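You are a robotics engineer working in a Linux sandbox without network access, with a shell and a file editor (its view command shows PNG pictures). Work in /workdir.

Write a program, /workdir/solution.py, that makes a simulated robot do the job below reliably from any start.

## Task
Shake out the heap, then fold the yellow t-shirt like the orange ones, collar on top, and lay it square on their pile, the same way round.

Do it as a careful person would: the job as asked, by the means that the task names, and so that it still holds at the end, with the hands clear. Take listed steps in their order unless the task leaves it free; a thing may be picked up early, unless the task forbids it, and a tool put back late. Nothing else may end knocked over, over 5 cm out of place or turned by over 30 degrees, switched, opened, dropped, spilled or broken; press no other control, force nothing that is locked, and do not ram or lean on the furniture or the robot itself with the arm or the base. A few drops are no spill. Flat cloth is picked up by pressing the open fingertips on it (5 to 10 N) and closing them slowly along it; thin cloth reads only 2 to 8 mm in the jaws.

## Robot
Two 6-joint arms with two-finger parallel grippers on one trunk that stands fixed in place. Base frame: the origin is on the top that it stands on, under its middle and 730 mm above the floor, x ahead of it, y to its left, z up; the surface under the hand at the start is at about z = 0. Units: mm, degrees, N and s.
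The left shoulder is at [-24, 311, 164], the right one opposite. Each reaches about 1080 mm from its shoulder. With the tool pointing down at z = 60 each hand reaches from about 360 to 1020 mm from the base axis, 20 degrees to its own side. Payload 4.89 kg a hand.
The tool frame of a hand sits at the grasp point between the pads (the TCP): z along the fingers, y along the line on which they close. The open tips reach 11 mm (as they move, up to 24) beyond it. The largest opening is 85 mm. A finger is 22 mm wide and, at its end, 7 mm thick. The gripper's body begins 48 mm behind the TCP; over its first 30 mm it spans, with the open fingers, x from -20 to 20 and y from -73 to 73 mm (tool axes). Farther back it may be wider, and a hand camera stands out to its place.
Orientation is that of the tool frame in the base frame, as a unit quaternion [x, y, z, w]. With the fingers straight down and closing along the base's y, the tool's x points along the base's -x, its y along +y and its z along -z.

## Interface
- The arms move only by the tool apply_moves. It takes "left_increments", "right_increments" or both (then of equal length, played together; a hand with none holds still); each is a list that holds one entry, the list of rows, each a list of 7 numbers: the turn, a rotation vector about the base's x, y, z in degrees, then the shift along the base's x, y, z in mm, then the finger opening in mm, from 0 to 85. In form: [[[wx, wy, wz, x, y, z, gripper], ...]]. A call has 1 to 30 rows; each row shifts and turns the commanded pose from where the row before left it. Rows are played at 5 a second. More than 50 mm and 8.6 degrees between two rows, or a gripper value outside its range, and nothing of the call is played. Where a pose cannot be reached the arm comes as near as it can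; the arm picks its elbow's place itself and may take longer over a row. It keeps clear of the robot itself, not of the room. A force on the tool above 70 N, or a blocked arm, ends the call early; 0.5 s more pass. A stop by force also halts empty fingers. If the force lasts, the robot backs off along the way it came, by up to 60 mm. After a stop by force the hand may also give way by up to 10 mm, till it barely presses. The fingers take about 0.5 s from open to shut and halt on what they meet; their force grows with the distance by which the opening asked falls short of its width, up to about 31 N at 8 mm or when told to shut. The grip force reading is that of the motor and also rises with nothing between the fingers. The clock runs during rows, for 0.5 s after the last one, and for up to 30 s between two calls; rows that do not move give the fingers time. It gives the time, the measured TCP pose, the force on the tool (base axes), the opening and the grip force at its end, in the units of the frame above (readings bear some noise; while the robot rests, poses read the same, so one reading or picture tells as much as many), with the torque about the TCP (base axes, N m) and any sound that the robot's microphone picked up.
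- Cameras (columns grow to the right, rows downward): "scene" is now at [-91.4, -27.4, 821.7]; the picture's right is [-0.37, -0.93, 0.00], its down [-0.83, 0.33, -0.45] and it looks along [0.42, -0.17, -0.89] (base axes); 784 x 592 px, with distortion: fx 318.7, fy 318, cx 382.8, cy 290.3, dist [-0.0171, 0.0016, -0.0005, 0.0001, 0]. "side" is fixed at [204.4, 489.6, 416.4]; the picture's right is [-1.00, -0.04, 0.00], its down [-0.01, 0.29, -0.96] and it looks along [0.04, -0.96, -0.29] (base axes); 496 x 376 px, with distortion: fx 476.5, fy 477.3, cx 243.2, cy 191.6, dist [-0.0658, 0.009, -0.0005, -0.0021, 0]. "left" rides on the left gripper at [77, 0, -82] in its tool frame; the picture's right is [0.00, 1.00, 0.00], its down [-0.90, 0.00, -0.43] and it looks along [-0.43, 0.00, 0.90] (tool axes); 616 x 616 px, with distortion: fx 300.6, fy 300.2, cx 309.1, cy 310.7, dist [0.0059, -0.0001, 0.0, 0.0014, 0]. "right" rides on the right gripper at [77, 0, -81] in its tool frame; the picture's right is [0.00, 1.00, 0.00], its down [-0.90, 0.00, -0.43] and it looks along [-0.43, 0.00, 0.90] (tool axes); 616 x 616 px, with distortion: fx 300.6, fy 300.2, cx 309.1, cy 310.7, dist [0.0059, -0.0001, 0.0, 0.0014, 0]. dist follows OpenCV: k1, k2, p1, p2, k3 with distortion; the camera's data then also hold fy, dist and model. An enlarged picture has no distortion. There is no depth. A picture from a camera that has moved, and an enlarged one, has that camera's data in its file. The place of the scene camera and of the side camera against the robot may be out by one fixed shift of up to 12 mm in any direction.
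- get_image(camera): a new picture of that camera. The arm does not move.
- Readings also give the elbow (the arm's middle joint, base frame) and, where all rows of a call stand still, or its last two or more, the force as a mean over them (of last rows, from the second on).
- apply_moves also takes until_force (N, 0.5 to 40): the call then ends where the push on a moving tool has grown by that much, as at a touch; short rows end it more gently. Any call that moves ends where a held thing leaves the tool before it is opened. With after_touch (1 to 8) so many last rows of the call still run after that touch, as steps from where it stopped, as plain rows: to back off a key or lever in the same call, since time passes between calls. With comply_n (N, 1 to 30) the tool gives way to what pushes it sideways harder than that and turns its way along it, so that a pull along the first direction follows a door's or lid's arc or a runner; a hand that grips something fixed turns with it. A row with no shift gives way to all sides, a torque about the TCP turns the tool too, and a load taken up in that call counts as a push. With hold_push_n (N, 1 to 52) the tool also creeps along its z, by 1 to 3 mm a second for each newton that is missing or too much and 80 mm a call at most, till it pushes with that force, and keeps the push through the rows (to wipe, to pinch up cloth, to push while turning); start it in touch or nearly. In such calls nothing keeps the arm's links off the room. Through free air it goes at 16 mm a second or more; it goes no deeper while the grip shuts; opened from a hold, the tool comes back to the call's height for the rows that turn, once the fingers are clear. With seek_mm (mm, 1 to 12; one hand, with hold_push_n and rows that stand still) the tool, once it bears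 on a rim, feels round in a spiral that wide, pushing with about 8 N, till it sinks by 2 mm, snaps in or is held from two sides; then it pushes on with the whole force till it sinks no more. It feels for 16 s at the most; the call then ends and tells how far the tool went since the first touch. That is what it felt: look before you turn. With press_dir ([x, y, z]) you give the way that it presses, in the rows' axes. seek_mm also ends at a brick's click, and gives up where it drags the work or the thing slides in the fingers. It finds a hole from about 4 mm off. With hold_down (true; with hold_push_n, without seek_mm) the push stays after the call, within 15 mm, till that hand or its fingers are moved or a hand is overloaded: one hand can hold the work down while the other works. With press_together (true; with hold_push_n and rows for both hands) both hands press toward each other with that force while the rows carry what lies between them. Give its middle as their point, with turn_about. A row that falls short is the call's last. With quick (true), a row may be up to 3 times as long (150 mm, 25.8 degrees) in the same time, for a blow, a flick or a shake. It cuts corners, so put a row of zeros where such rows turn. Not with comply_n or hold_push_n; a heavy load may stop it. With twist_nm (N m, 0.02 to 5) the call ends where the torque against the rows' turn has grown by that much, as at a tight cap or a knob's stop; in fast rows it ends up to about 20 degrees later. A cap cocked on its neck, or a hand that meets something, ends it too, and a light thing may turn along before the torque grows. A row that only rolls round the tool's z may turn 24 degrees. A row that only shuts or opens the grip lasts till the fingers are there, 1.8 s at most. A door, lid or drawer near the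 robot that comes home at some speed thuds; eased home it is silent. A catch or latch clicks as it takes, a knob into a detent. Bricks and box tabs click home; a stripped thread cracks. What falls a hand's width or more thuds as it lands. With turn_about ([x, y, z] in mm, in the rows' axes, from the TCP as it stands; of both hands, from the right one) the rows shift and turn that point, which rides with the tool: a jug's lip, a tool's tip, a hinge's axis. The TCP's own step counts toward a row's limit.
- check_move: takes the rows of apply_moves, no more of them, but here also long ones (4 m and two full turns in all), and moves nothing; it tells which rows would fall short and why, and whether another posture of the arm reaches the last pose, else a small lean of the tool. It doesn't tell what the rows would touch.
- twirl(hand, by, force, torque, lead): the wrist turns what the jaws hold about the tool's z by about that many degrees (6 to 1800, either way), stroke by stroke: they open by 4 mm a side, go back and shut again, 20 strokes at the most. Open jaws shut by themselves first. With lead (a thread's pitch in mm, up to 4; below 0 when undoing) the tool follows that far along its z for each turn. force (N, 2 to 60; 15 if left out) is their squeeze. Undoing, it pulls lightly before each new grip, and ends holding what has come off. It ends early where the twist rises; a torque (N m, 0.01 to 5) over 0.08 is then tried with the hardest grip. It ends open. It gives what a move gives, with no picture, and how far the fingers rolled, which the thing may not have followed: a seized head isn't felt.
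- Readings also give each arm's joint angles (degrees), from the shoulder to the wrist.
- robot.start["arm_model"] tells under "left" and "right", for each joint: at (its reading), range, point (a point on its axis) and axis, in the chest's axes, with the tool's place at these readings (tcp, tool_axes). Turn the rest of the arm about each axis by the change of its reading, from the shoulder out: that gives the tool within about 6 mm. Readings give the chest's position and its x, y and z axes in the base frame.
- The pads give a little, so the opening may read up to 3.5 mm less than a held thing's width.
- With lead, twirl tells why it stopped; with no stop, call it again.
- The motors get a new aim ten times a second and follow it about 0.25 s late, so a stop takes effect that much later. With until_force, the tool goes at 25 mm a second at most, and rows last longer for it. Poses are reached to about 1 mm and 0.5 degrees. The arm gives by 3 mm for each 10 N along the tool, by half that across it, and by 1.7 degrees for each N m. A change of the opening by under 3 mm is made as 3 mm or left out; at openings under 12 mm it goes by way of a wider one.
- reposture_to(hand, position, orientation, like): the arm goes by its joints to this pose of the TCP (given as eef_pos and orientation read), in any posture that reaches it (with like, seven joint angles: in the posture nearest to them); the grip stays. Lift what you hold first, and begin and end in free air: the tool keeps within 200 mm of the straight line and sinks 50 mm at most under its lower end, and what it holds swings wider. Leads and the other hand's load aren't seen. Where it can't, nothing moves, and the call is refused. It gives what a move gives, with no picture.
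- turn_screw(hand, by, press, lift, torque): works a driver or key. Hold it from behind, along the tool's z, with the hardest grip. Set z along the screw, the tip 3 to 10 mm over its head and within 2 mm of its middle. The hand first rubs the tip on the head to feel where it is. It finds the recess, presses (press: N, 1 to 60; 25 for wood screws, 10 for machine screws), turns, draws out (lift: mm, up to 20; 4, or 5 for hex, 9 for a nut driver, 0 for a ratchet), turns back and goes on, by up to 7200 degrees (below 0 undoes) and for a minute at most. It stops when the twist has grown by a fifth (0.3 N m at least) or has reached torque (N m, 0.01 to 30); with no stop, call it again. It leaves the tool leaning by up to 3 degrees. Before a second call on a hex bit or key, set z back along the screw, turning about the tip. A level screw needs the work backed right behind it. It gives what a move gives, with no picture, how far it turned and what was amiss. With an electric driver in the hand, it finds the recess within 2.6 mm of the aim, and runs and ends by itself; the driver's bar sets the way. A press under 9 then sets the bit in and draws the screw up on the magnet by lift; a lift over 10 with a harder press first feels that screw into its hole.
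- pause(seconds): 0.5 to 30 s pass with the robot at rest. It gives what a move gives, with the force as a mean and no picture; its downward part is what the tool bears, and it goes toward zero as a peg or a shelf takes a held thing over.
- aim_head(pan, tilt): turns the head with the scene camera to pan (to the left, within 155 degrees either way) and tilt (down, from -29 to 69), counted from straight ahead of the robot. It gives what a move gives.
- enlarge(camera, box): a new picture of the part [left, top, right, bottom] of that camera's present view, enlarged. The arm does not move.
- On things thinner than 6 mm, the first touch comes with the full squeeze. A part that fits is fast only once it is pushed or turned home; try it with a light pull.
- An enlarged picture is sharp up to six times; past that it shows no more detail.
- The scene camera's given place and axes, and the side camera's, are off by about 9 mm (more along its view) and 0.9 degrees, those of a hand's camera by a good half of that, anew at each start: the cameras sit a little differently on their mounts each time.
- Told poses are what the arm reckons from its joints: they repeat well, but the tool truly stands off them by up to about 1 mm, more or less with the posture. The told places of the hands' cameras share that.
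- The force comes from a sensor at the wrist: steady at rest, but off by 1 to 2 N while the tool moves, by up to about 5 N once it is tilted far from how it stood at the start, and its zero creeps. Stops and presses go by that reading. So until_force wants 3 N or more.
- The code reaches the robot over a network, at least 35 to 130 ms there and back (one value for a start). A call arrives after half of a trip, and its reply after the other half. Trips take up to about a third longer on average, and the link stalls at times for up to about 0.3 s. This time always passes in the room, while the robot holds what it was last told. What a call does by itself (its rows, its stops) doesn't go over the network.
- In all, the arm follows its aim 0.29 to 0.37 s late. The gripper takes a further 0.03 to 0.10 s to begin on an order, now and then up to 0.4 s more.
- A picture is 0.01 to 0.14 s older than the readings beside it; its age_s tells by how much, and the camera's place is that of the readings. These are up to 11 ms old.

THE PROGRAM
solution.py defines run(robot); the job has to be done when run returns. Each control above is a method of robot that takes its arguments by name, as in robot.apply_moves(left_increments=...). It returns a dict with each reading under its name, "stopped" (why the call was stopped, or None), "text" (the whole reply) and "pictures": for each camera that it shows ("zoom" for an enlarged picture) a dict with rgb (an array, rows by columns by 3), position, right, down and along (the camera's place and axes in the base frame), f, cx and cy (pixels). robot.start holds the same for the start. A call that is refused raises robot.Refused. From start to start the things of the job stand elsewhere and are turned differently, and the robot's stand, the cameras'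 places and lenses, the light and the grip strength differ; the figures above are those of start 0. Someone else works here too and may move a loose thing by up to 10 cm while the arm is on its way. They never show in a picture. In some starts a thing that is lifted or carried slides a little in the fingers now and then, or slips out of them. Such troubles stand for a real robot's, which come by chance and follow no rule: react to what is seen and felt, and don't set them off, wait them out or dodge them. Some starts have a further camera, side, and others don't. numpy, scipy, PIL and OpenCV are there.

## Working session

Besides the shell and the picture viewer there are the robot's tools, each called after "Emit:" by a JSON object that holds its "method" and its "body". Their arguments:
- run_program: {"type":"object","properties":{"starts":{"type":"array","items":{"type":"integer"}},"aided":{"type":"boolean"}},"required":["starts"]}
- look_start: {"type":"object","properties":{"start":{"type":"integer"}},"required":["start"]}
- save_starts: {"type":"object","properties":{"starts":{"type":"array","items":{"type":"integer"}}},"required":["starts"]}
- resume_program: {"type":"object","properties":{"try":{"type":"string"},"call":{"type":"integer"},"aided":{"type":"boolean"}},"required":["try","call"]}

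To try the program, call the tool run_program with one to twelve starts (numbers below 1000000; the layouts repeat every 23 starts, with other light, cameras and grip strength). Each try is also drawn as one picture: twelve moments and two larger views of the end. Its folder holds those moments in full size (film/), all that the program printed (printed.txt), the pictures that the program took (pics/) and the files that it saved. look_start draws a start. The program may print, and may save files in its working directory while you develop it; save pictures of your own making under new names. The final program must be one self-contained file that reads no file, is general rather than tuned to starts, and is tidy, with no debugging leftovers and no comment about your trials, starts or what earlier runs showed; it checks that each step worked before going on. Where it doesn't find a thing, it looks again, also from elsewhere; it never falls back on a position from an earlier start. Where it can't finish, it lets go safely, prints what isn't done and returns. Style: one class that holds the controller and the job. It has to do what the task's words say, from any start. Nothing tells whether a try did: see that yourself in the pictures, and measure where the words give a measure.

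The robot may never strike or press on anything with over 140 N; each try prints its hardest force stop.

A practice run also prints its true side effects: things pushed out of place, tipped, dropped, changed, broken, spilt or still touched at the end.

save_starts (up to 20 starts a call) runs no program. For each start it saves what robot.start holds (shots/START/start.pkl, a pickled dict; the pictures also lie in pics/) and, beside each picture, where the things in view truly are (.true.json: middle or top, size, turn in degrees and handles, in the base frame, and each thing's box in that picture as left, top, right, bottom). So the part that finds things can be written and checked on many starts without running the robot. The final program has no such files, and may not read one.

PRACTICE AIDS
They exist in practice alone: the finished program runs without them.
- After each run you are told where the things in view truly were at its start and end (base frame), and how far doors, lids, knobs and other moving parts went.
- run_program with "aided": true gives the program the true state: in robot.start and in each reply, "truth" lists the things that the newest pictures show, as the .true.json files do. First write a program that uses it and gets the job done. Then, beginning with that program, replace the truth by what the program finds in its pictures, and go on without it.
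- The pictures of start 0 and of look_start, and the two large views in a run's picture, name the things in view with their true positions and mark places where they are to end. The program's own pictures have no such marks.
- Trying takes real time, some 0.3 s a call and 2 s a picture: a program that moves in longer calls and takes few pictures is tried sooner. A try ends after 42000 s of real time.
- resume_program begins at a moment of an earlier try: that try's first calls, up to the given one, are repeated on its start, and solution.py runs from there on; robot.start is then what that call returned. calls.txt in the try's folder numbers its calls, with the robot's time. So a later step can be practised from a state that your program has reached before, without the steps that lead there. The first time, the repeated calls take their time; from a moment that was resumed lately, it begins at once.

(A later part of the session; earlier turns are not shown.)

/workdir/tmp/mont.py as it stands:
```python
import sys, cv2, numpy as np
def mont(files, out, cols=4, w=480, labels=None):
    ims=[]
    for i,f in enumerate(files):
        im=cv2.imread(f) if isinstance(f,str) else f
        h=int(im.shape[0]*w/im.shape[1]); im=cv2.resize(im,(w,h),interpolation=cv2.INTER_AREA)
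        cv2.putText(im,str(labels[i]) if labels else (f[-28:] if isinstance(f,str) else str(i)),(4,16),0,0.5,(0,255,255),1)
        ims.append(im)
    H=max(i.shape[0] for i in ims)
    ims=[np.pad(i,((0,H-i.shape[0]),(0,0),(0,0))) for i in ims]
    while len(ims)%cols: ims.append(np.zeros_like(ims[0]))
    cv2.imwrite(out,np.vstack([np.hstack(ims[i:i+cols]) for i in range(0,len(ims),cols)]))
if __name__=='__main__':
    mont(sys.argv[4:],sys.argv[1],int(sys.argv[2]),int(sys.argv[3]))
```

View /workdir/tmp/m1.png

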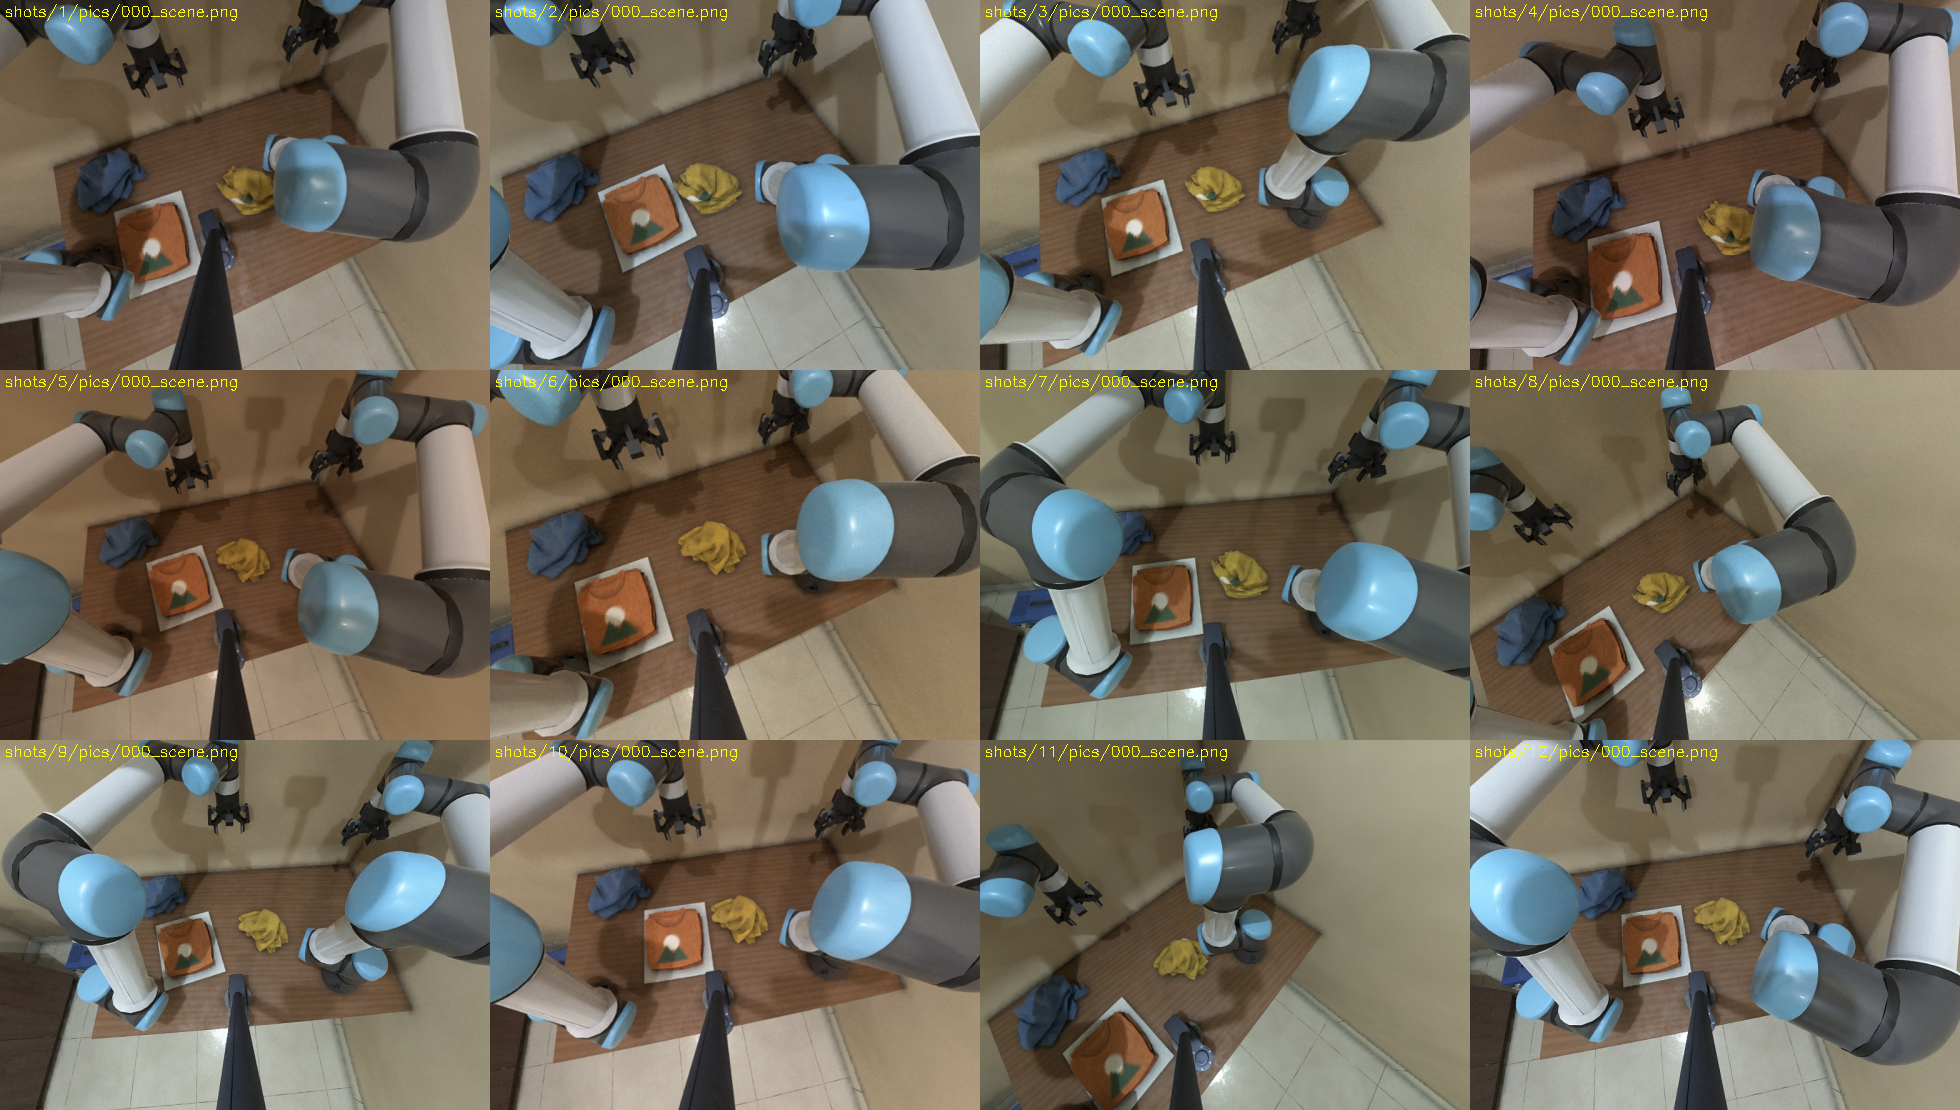

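View /workdir/tmp/m2.png

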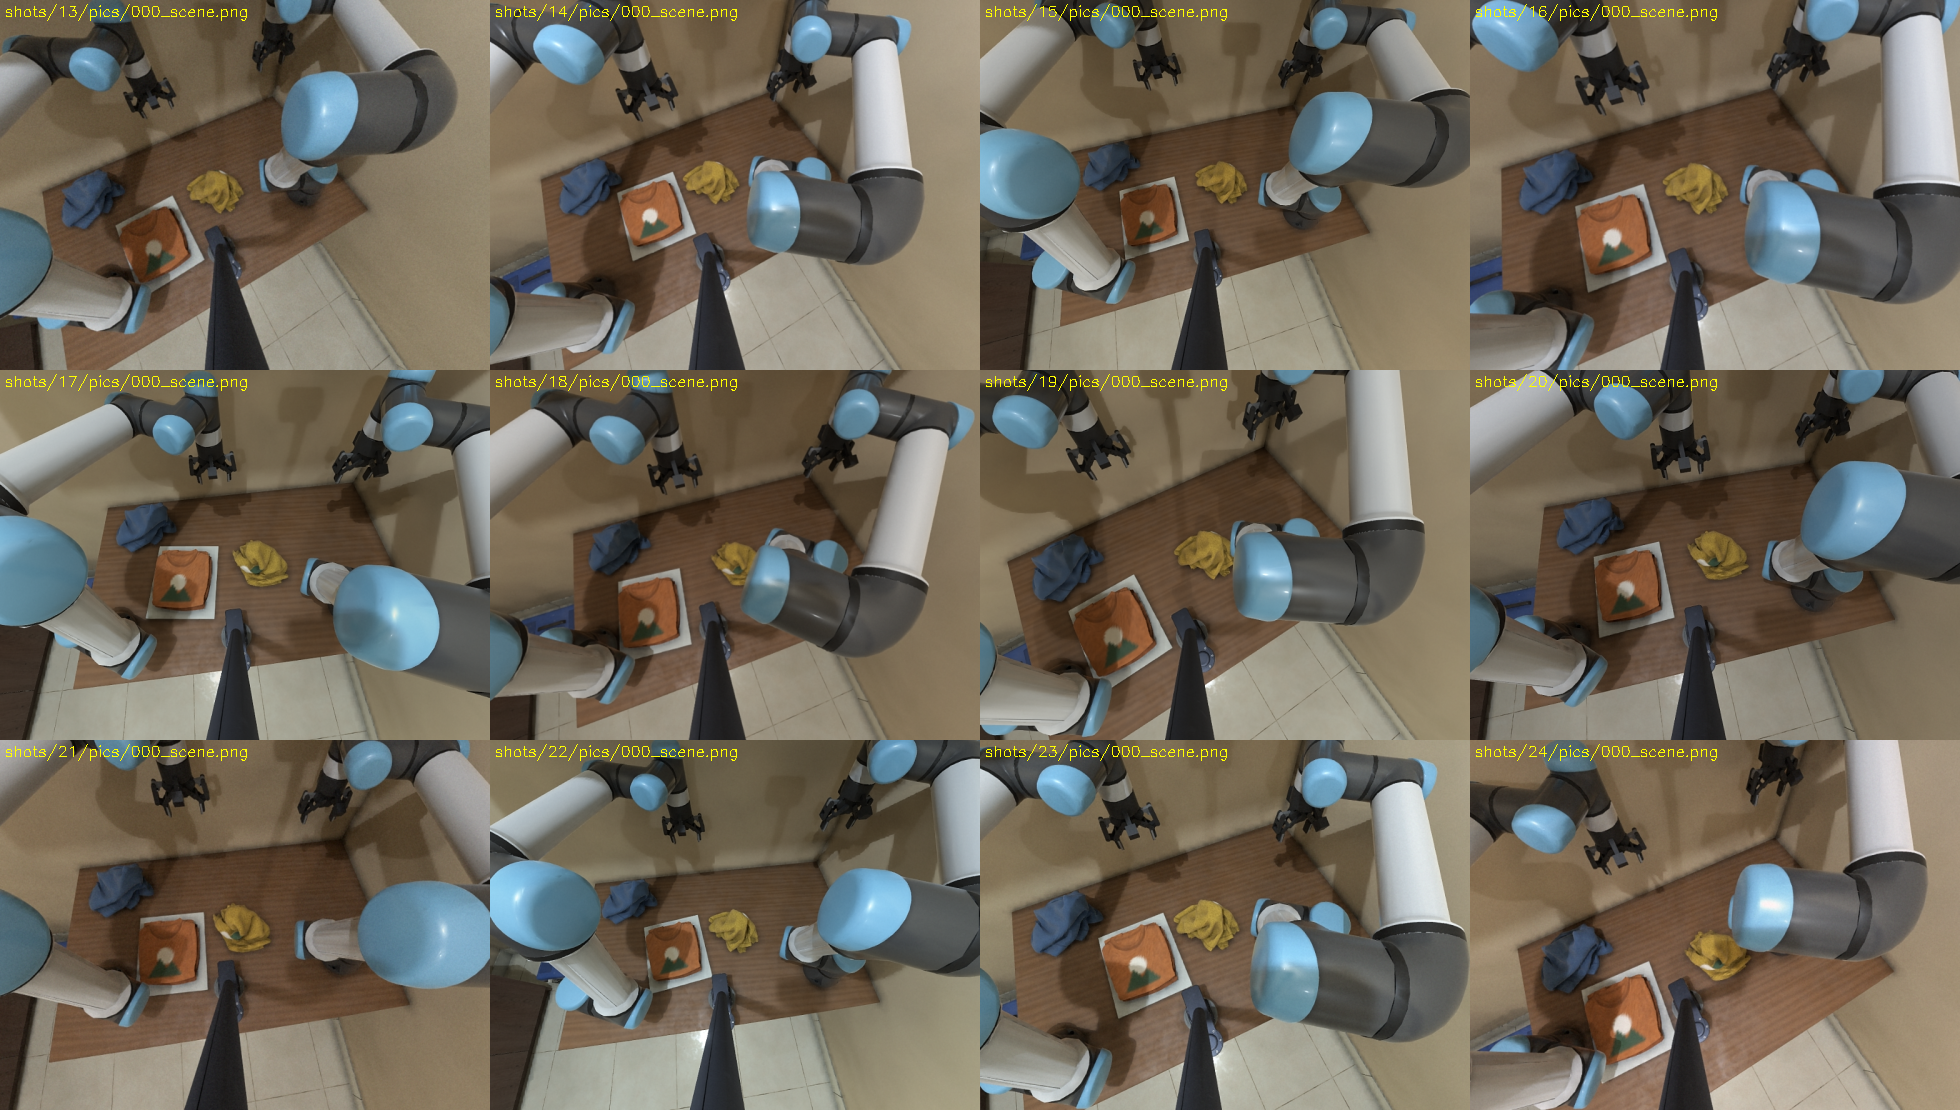

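```bash
cd /workdir; cat > tmp/geo.py <<'E'
import numpy as np, cv2, pickle, json
def load_pic(path):
    d=json.load(open(path.replace('.png','.json')))
    p={k:(np.array(v) if isinstance(v,list) else v) for k,v in d.items()}
    p['rgb']=cv2.imread(path)[:,:,::-1].copy()
    return p
def project(p,P):
    P=np.asarray(P,float)-p['position']
    z=P@p['along']; x=P@p['right']/z; y=P@p['down']/z
    if 'dist' in p:
        k1,k2,p1,p2,k3=p['dist']; r2=x*x+y*y
        g=1+k1*r2+k2*r2*r2+k3*r2**3
        x,y=x*g+2*p1*x*y+p2*(r2+2*x*x), y*g+p1*(r2+2*y*y)+2*p2*x*y
    u=p['f']*x+p['cx']; v=p.get('fy',p['f'])*y+p['cy']
    u=np.where(z>1,u,-1e4)
    return np.stack([u,v],-1)
def ray(p,uv):
    uv=np.asarray(uv,float).reshape(-1,1,2)
    K=np.array([[p['f'],0,p['cx']],[0,p.get('fy',p['f']),p['cy']],[0,0,1]])
    n=cv2.undistortPoints(uv,K,np.array(p.get('dist',np.zeros(5)),float)).reshape(-1,2)
    return n[:,:1]*p['right']+n[:,1:]*p['down']+p['along']
def onplane(p,uv,z=0):
    d=ray(p,uv); t=(z-p['position'][2])/d[:,2]
    return p['position']+d*t[:,None]
def ortho(p,z=0,xr=(-250,750),yr=(-850,750),s=1.5,grid=True):
    xs=np.arange(xr[1],xr[0],-s); ys=np.arange(yr[1],yr[0],-s)
    Y,X=np.meshgrid(ys,xs)
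    uv=project(p,np.stack([X,Y,np.full_like(X,z)],-1)).astype(np.float32)
    im=cv2.remap(p['rgb'][:,:,::-1],uv[...,0],uv[...,1],cv2.INTER_LINEAR)
    if grid:
        o=im.copy()
        for x in range(-1000,1000,100):
            r=int((xr[1]-x)/s); cv2.line(o,(0,r),(im.shape[1],r),(255,255,255),1); cv2.putText(im,str(x),(2,r-2),0,0.4,(0,255,255),1)
        for y in range(-1000,1000,100):
            c=int((yr[1]-y)/s); cv2.line(o,(c,0),(c,im.shape[0]),(255,255,255),1); cv2.putText(im,str(y),(c+2,im.shape[0]-4),0,0.4,(0,255,255),1)
        im=cv2.addWeighted(im,0.8,o,0.2,0)
    return im
E
cat > tmp/o1.py <<'E'
import sys; sys.path.insert(0,'tmp')
from geo import *; from mont import mont
ims=[];L=[]
for i in [0,1,9,11,13,22]:
    s=pickle.load(open(f'shots/{i}/start.pkl','rb'))
    ims.append(ortho(s['pictures']['scene'],s=1.7)); L.append(i)
mont(ims,'tmp/m1.png',2,ims[0].shape[1],L)
E
python3 tmp/o1.py; python3 tmp/mont.py tmp/m2.png 4 490 $(for i in 1 2 3 8 9 11 21 22; do echo shots/$i/pics/000_left.png; done) $(for i in 1 2 3 8; do echo shots/$i/pics/000_side.png; done)
```

```text
(no output)
```

View /workdir/tmp/m1.png

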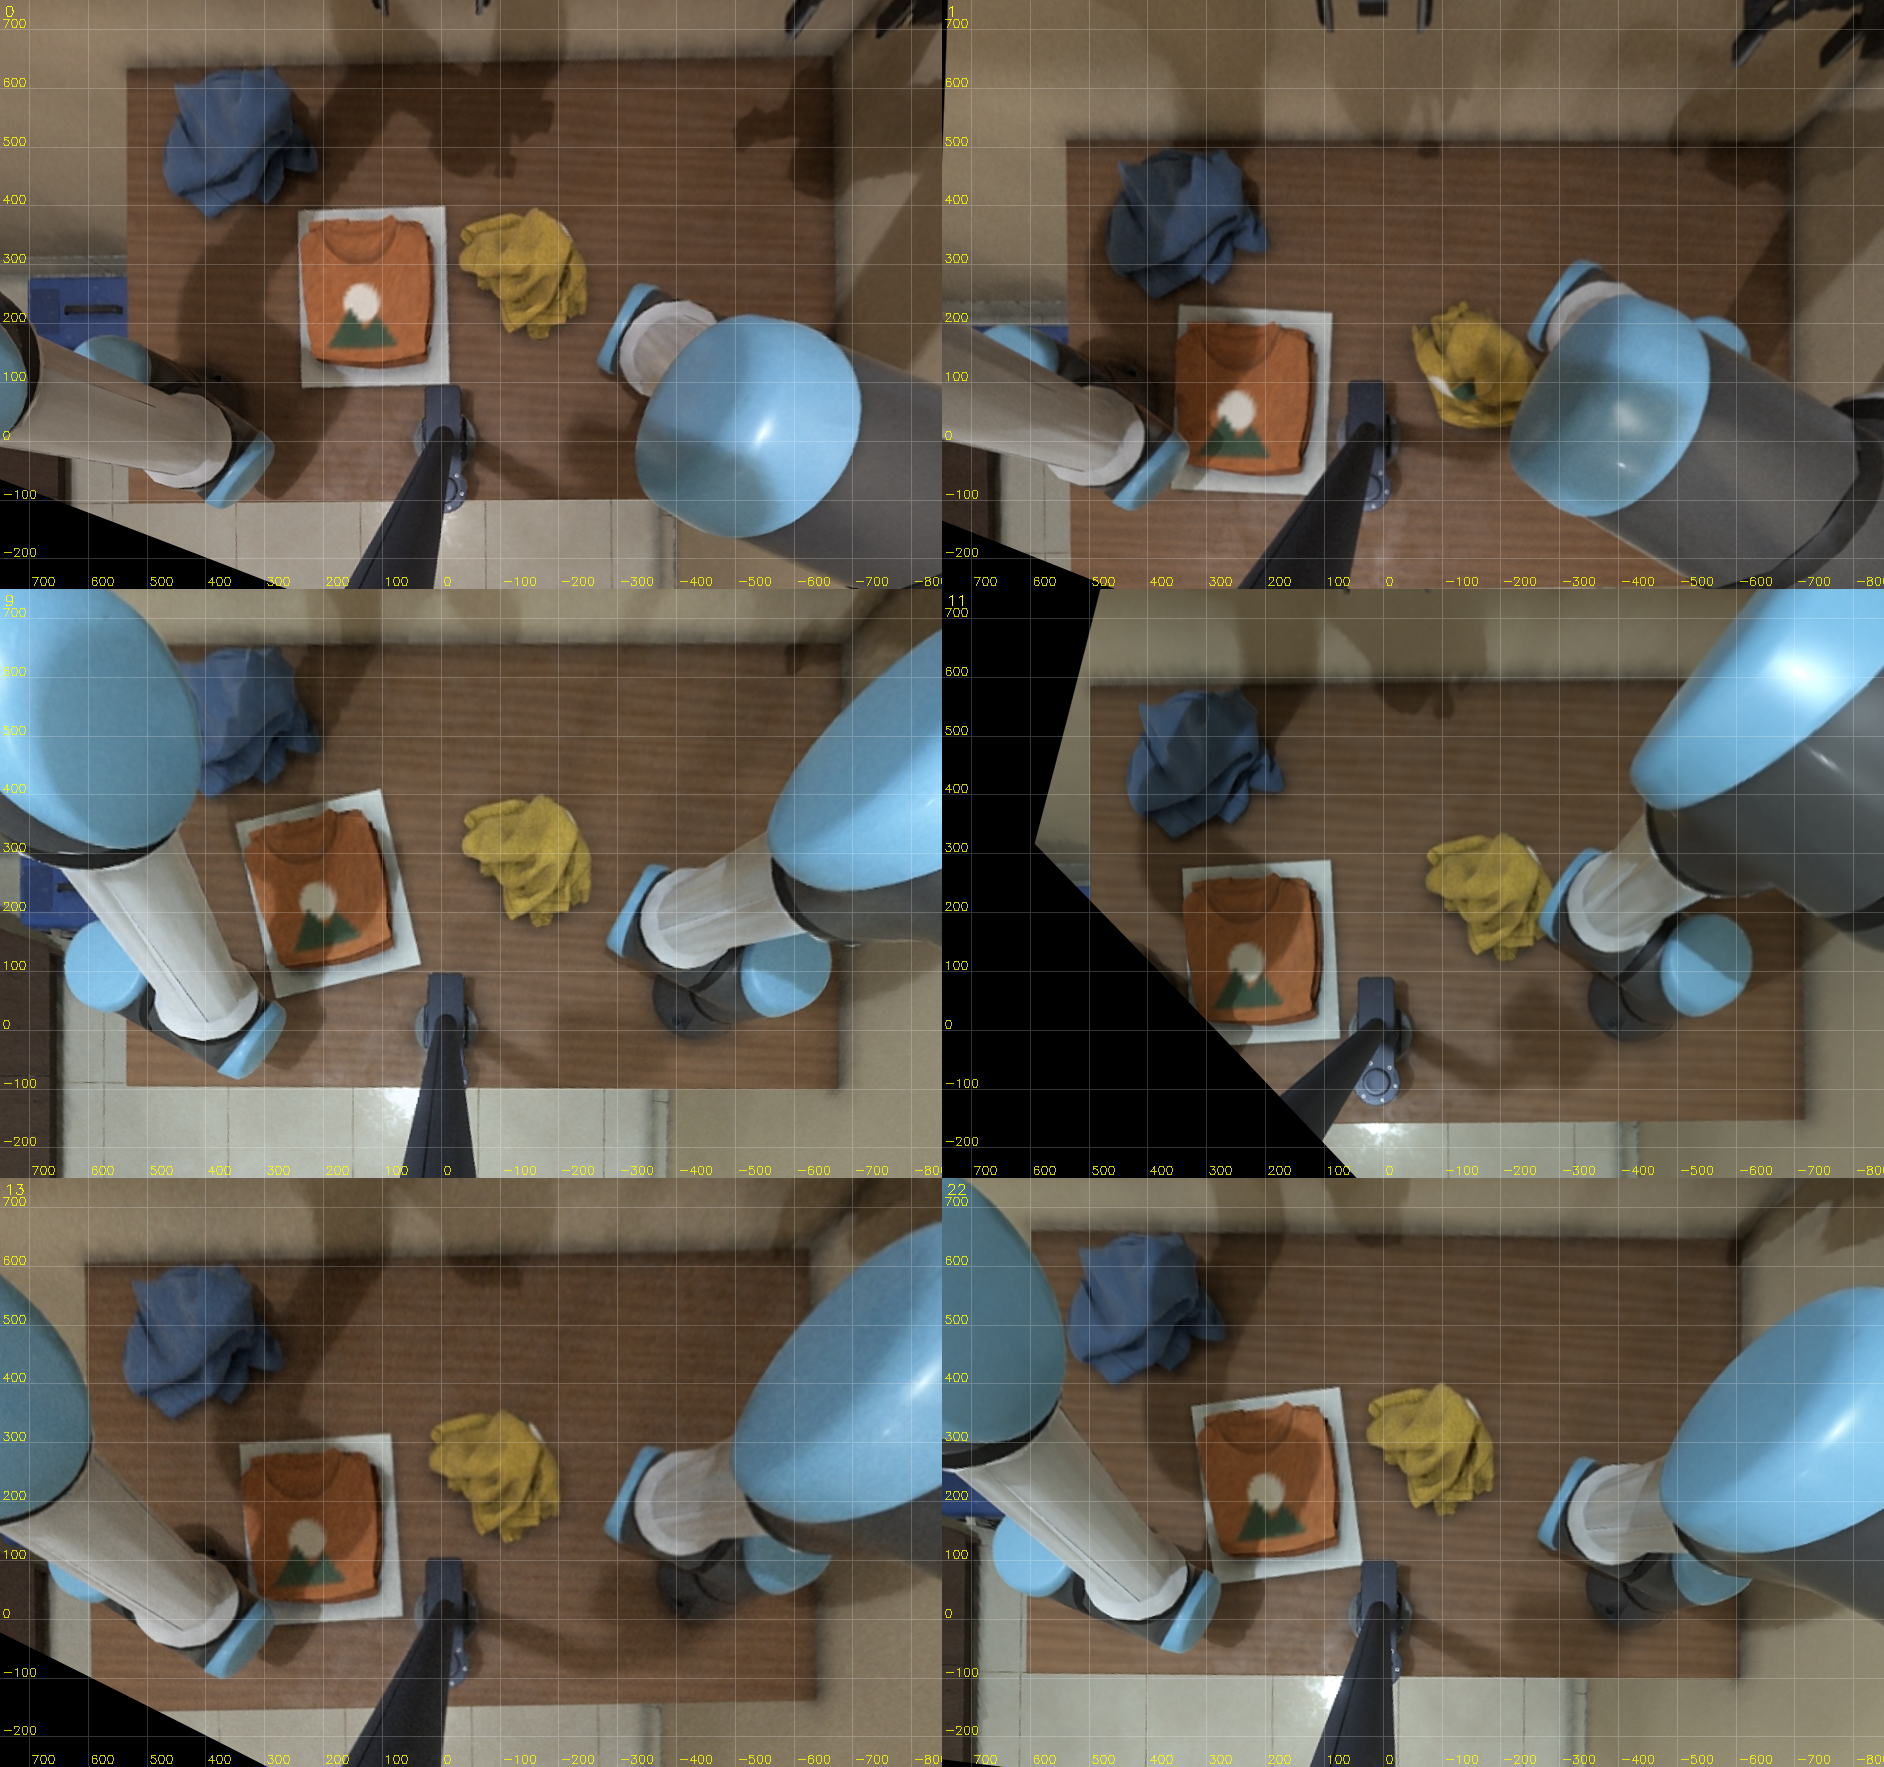

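View /workdir/tmp/m2.png

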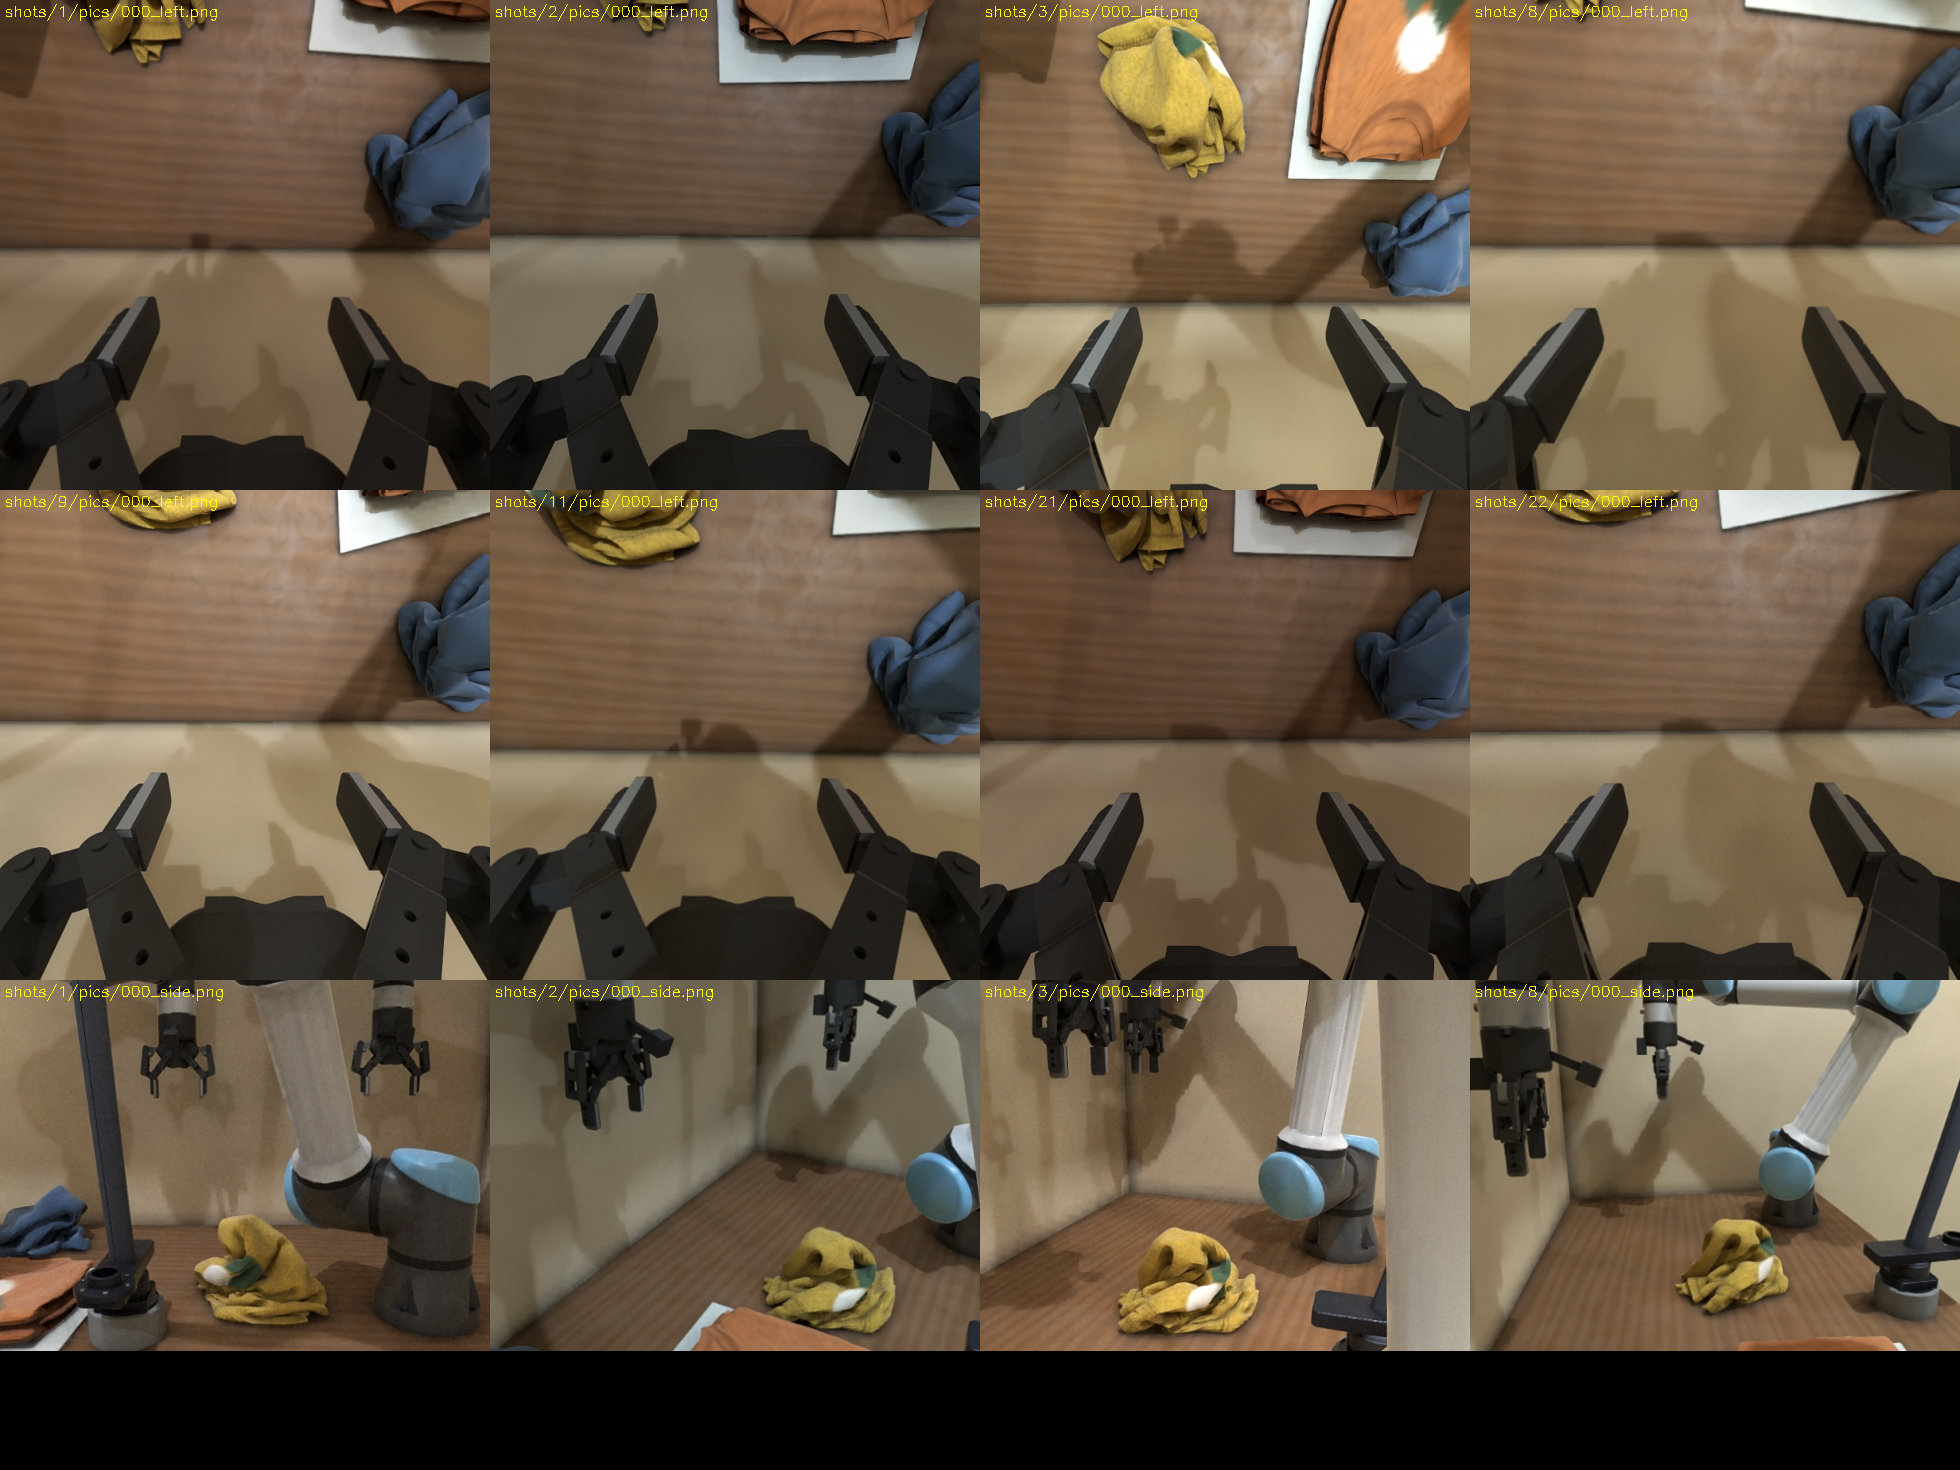

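```bash
cd /workdir; mkdir -p dev; cat > dev/lib0.py <<'E'
import time, math
import numpy as np, cv2
from scipy.spatial.transform import Rotation as Rot, Slerp
HANDS=('left','right')
DOWN=Rot.from_quat([0,1,0,0])
def down(yaw=0,): return Rot.from_euler('z',yaw,degrees=True)*DOWN
def frame(z,y):
    z=np.array(z,float); z/=np.linalg.norm(z); y=np.array(y,float); y-=z*(y@z); y/=np.linalg.norm(y)
    return Rot.from_matrix(np.stack([np.cross(y,z),y,z],1))
class R:
    def __init__(s,robot):
        s.robot=robot; s.st=dict(robot.start); s.t0=time.time()
        s.grip={h:(85 if s.st[h+'_finger_gap']>80 else 0 if s.st[h+'_finger_gap']<15 else s.st[h+'_finger_gap']) for h in HANDS}
    def pos(s,h): return np.array(s.st[h+'_eef_pos'],float)
    def rot(s,h): return Rot.from_quat(s.st[h+'_orientation'])
    def call(s,name,**k):
        t=time.time(); r=getattr(s.robot,name)(**k)
        s.st.update(r)
        if name in('apply_moves','pause','reposture_to'):
            print(f"[{name} real {time.time()-t:.1f} clock {r.get('clock')}] stop={r.get('stopped')} pics={list(r.get('pictures',{}))}")
            for h in HANDS: print('    ',h,r.get(h+'_eef_pos'),'F',r.get(h+'_force'),'gap',r.get(h+'_finger_gap'),r.get(h+'_grasp_force'),'q',r.get(h+'_joint angles'))
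        else: print(f"[{name} {k} real {time.time()-t:.1f}]")
        return r
    def pic(s,c): return s.call('get_image',camera=c)['pictures'][c]
    def truth(s):
        for t in s.st.get('truth',[]):
            if 'yellow' in t['name']: print('  TRUTH',t)
    def path(s,way,step=45,turn=8,**k):
        """way: list of dict hand->(pos,rot,grip) (None keeps)"""
        hs=[h for h in HANDS if any(h in w for w in way)]
        cur={h:(s.pos(h),s.rot(h)) for h in hs}; rows={h:[] for h in hs}
        for w in way:
            n=w.get('n',1); tg={}
            for h in hs:
                p,r,g=(list(w.get(h,(None,)))+[None,None])[:3]
                p=cur[h][0] if p is None else np.array(p,float); r=cur[h][1] if r is None else r
                tg[h]=(p,r,s.grip[h] if g is None else g)
                n=max(n,math.ceil(np.linalg.norm(p-cur[h][0])/w.get('step',step)),math.ceil(np.degrees((r*cur[h][1].inv()).magnitude())/w.get('turn',turn)))
            for h in hs:
                p,r,g=tg[h]; dv=np.degrees((r*cur[h][1].inv()).as_rotvec())/n; dp=(p-cur[h][0])/n
                for i in range(n): rows[h].append([float(x) for x in (*dv,*dp,s.grip[h]+(g-s.grip[h])*(i+1)/n)])
                cur[h]=(p,r); s.grip[h]=g
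        N=len(rows[hs[0]])
        for i in range(0,N,30):
            r=s.call('apply_moves',**{h+'_increments':[rows[h][i:i+30]] for h in hs},**k)
            if r['stopped']: print(r['text']); break
        return r
E
cat > dev/e1.py <<'E'
def run(robot):
    s=R(robot)
    print(robot.start.get('truth'))
    r=s.call('aim_head',pan=0,tilt=60); print(r['text'])
    r=s.path([{'left':([330,130,200],down(0)),'right':([283,-137,230],down(0))}]); print(r['text'])
    s.pic('left'); s.pic('scene')
    s.path([{'left':([400,330,330],down(0))}])
    s.path([{'right':([283,-137,70],None)}])
    s.pic('right')
    s.path([{'right':(None,None,0),'n':4}])
    s.path([{'right':([380,-150,650],None)}])
    s.pic('scene'); s.pic('side'); s.truth()
    r=s.call('pause',seconds=1); print(r['text'])
    s.pic('scene'); s.truth()
E
cat dev/lib0.py dev/e1.py > solution.py
```

```text
(no output)
```

Emit:
{"method": "run_program", "body": {"starts": [0], "aided": true}}

```text
start 0: the program ran to its end; ended at 16 s after 13 calls; force stops 0; side effects: child tee is still touched; picture: runs/004_start0/film.png
truly, at the start (base frame, mm): yellow t-shirt middle [283.0, -137.0, 35.0], its own corners (two of the hem, then the upper outer ends) [[288.0, -56.0, 2.0], [306.0, -132.0, 1.0], [185.0, -153.0, 1.0], [356.0, -76.0, 3.0]], the middle of its top edge [230.0, -228.0, 2.0], 17% lying open; folded orange t-shirt middle [248.0, 127.0, 37.0], turned -88.0 degrees; folded orange t-shirt middle [246.0, 119.0, 16.0], turned -90.0 degrees; laundry board middle [247.0, 120.0, 3.0], turned -89.0 degrees
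truly, at the end (base frame, mm): yellow t-shirt middle [381.0, -143.0, 552.0], its own corners (two of the hem, then the upper outer ends) [[356.0, -98.0, 473.0], [400.0, -148.0, 530.0], [316.0, -198.0, 461.0], [388.0, -86.0, 393.0]], the middle of its top edge [428.0, -203.0, 445.0], 12% lying open; blue shorts middle [502.0, 333.0, 33.0], its own corners (two of the hem, then the upper outer ends) [[554.0, 324.0, 1.0], [549.0, 441.0, 1.0], [441.0, 456.0, 3.0], [414.0, 306.0, 3.0]], the middle of its top edge [485.0, 411.0, 1.0], 18% lying open; folded orange t-shirt middle [248.0, 127.0, 37.0], turned -88.0 degrees; folded orange t-shirt middle [246.0, 119.0, 16.0], turned -90.0 degrees; laundry board middle [247.0, 120.0, 3.0], turned -89.0 degrees
34.3, 90.0, 29.8]
[get_image {'camera': 'right'} real 3.0]
[apply_moves real 85.6 clock 10.3] stop=None pics=[]
     left [399.7, 329.9, 329.7] F [-0.1, 0.6, 0.3] gap 85.1 0.0 q [-7.6, -23.1, 0.0, 110.6, 87.5, 90.0, -7.5]
     right [282.6, -137.6, 70.3] F [-0.1, -0.4, 0.9] gap 14.5 28.7 q [29.9, -6.2, 0.0, 140.6, 134.3, 90.1, 30.0]
[apply_moves real 91.2 clock 13.8] stop=None pics=[]
     left [399.8, 329.9, 329.8] F [0.0, 0.5, 0.2] gap 85.1 0.0 q [-7.6, -23.1, 0.0, 110.6, 87.6, 90.0, -7.5]
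     right [380.7, -149.8, 649.2] F [0.1, -0.1, -1.0] gap 14.5 28.0 q [21.6, 7.2, 0.0, 31.6, 38.6, 90.1, 21.6]
[get_image {'camera': 'scene'} real 3.1]
[get_image {'camera': 'side'} real 3.4]
  TRUTH {'name': 'yellow t-shirt', 'centre': [381.0, -144.0, 552.0], 'corners': [[276.0, -158.0, 544.0], [415.0, -222.0, 448.0], [504.0, -152.0, 449.0], [352.0, -61.0, 477.0]], 'top_z': 673.0, 'own_corners': [[355.0, -99.0, 473.0], [400.0, -149.0, 530.0], [316.0, -200.0, 462.0], [388.0, -87.0, 392.0]], 'lies_open': 0.12, 'neck': [428.0, -201.0, 445.0]}
[pause real 42.3 clock 15.6] stop=None pics=[]
     left [399.7, 329.9, 329.7] F [-0.2, 0.7, 0.1] gap 85.1 0.1 q [-7.6, -23.1, 0.0, 110.6, 87.5, 90.0, -7.5]
     right [380.8, -149.7, 649.3] F [-0.2, -0.1, -0.8] gap 14.5 28.1 q [21.6, 7.2, 0.0, 31.5, 38.6, 90.1, 21.6]
clock: 15.6
left_eef_pos: [399.7, 329.9, 329.7]
left_orientation: [0.0, 1.0, 0.0, 0.0]
left_force: [-0.2, 0.7, 0.1]
left_mean force: [-0.1, 0.61, 0.27]
left_moment: [-0.11, -0.04, -0.01]
left_finger_gap: 85.1
left_grasp_force: 0.1
left_joint angles: [-7.6, -23.1, 0.0, 110.6, 87.5, 90.0, -7.5]
left_elbow: [-104.0, 391.1, 554.9]
right_eef_pos: [380.8, -149.7, 649.3]
right_orientation: [0.001, 1.0, -0.001, 0.0]
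right_force: [-0.2, -0.1, -0.8]
right_mean force: [-0.15, -0.23, -0.76]
right_moment: [0.01, -0.03, -0.03]
right_finger_gap: 14.5
right_grasp_force: 28.1
right_joint angles: [21.6, 7.2, 0.0, 31.5, 38.6, 90.1, 21.6]
right_elbow: [106.9, -394.0, 585.9]
chest position: [-0.1, 0.1, 164.0]
chest axes: [[1.0, 0.0, 0.0], [0.0, 1.0, 0.0], [0.0, 0.0, 1.0]]
head pan, tilt: [-0.1, 60.0]
[get_image {'camera': 'scene'} real 3.3]
  TRUTH {'name': 'yellow t-shirt', 'centre': [381.0, -143.0, 552.0], 'corners': [[276.0, -158.0, 543.0], [414.0, -224.0, 449.0], [504.0, -151.0, 449.0], [355.0, -58.0, 478.0]], 'top_z': 672.0, 'own_corners': [[356.0, -98.0, 473.0], [400.0, -148.0, 530.0], [316.0, -198.0, 461.0], [388.0, -86.0, 393.0]], 'lies_open': 0.12, 'neck': [428.0, -203.0, 445.0]}
```

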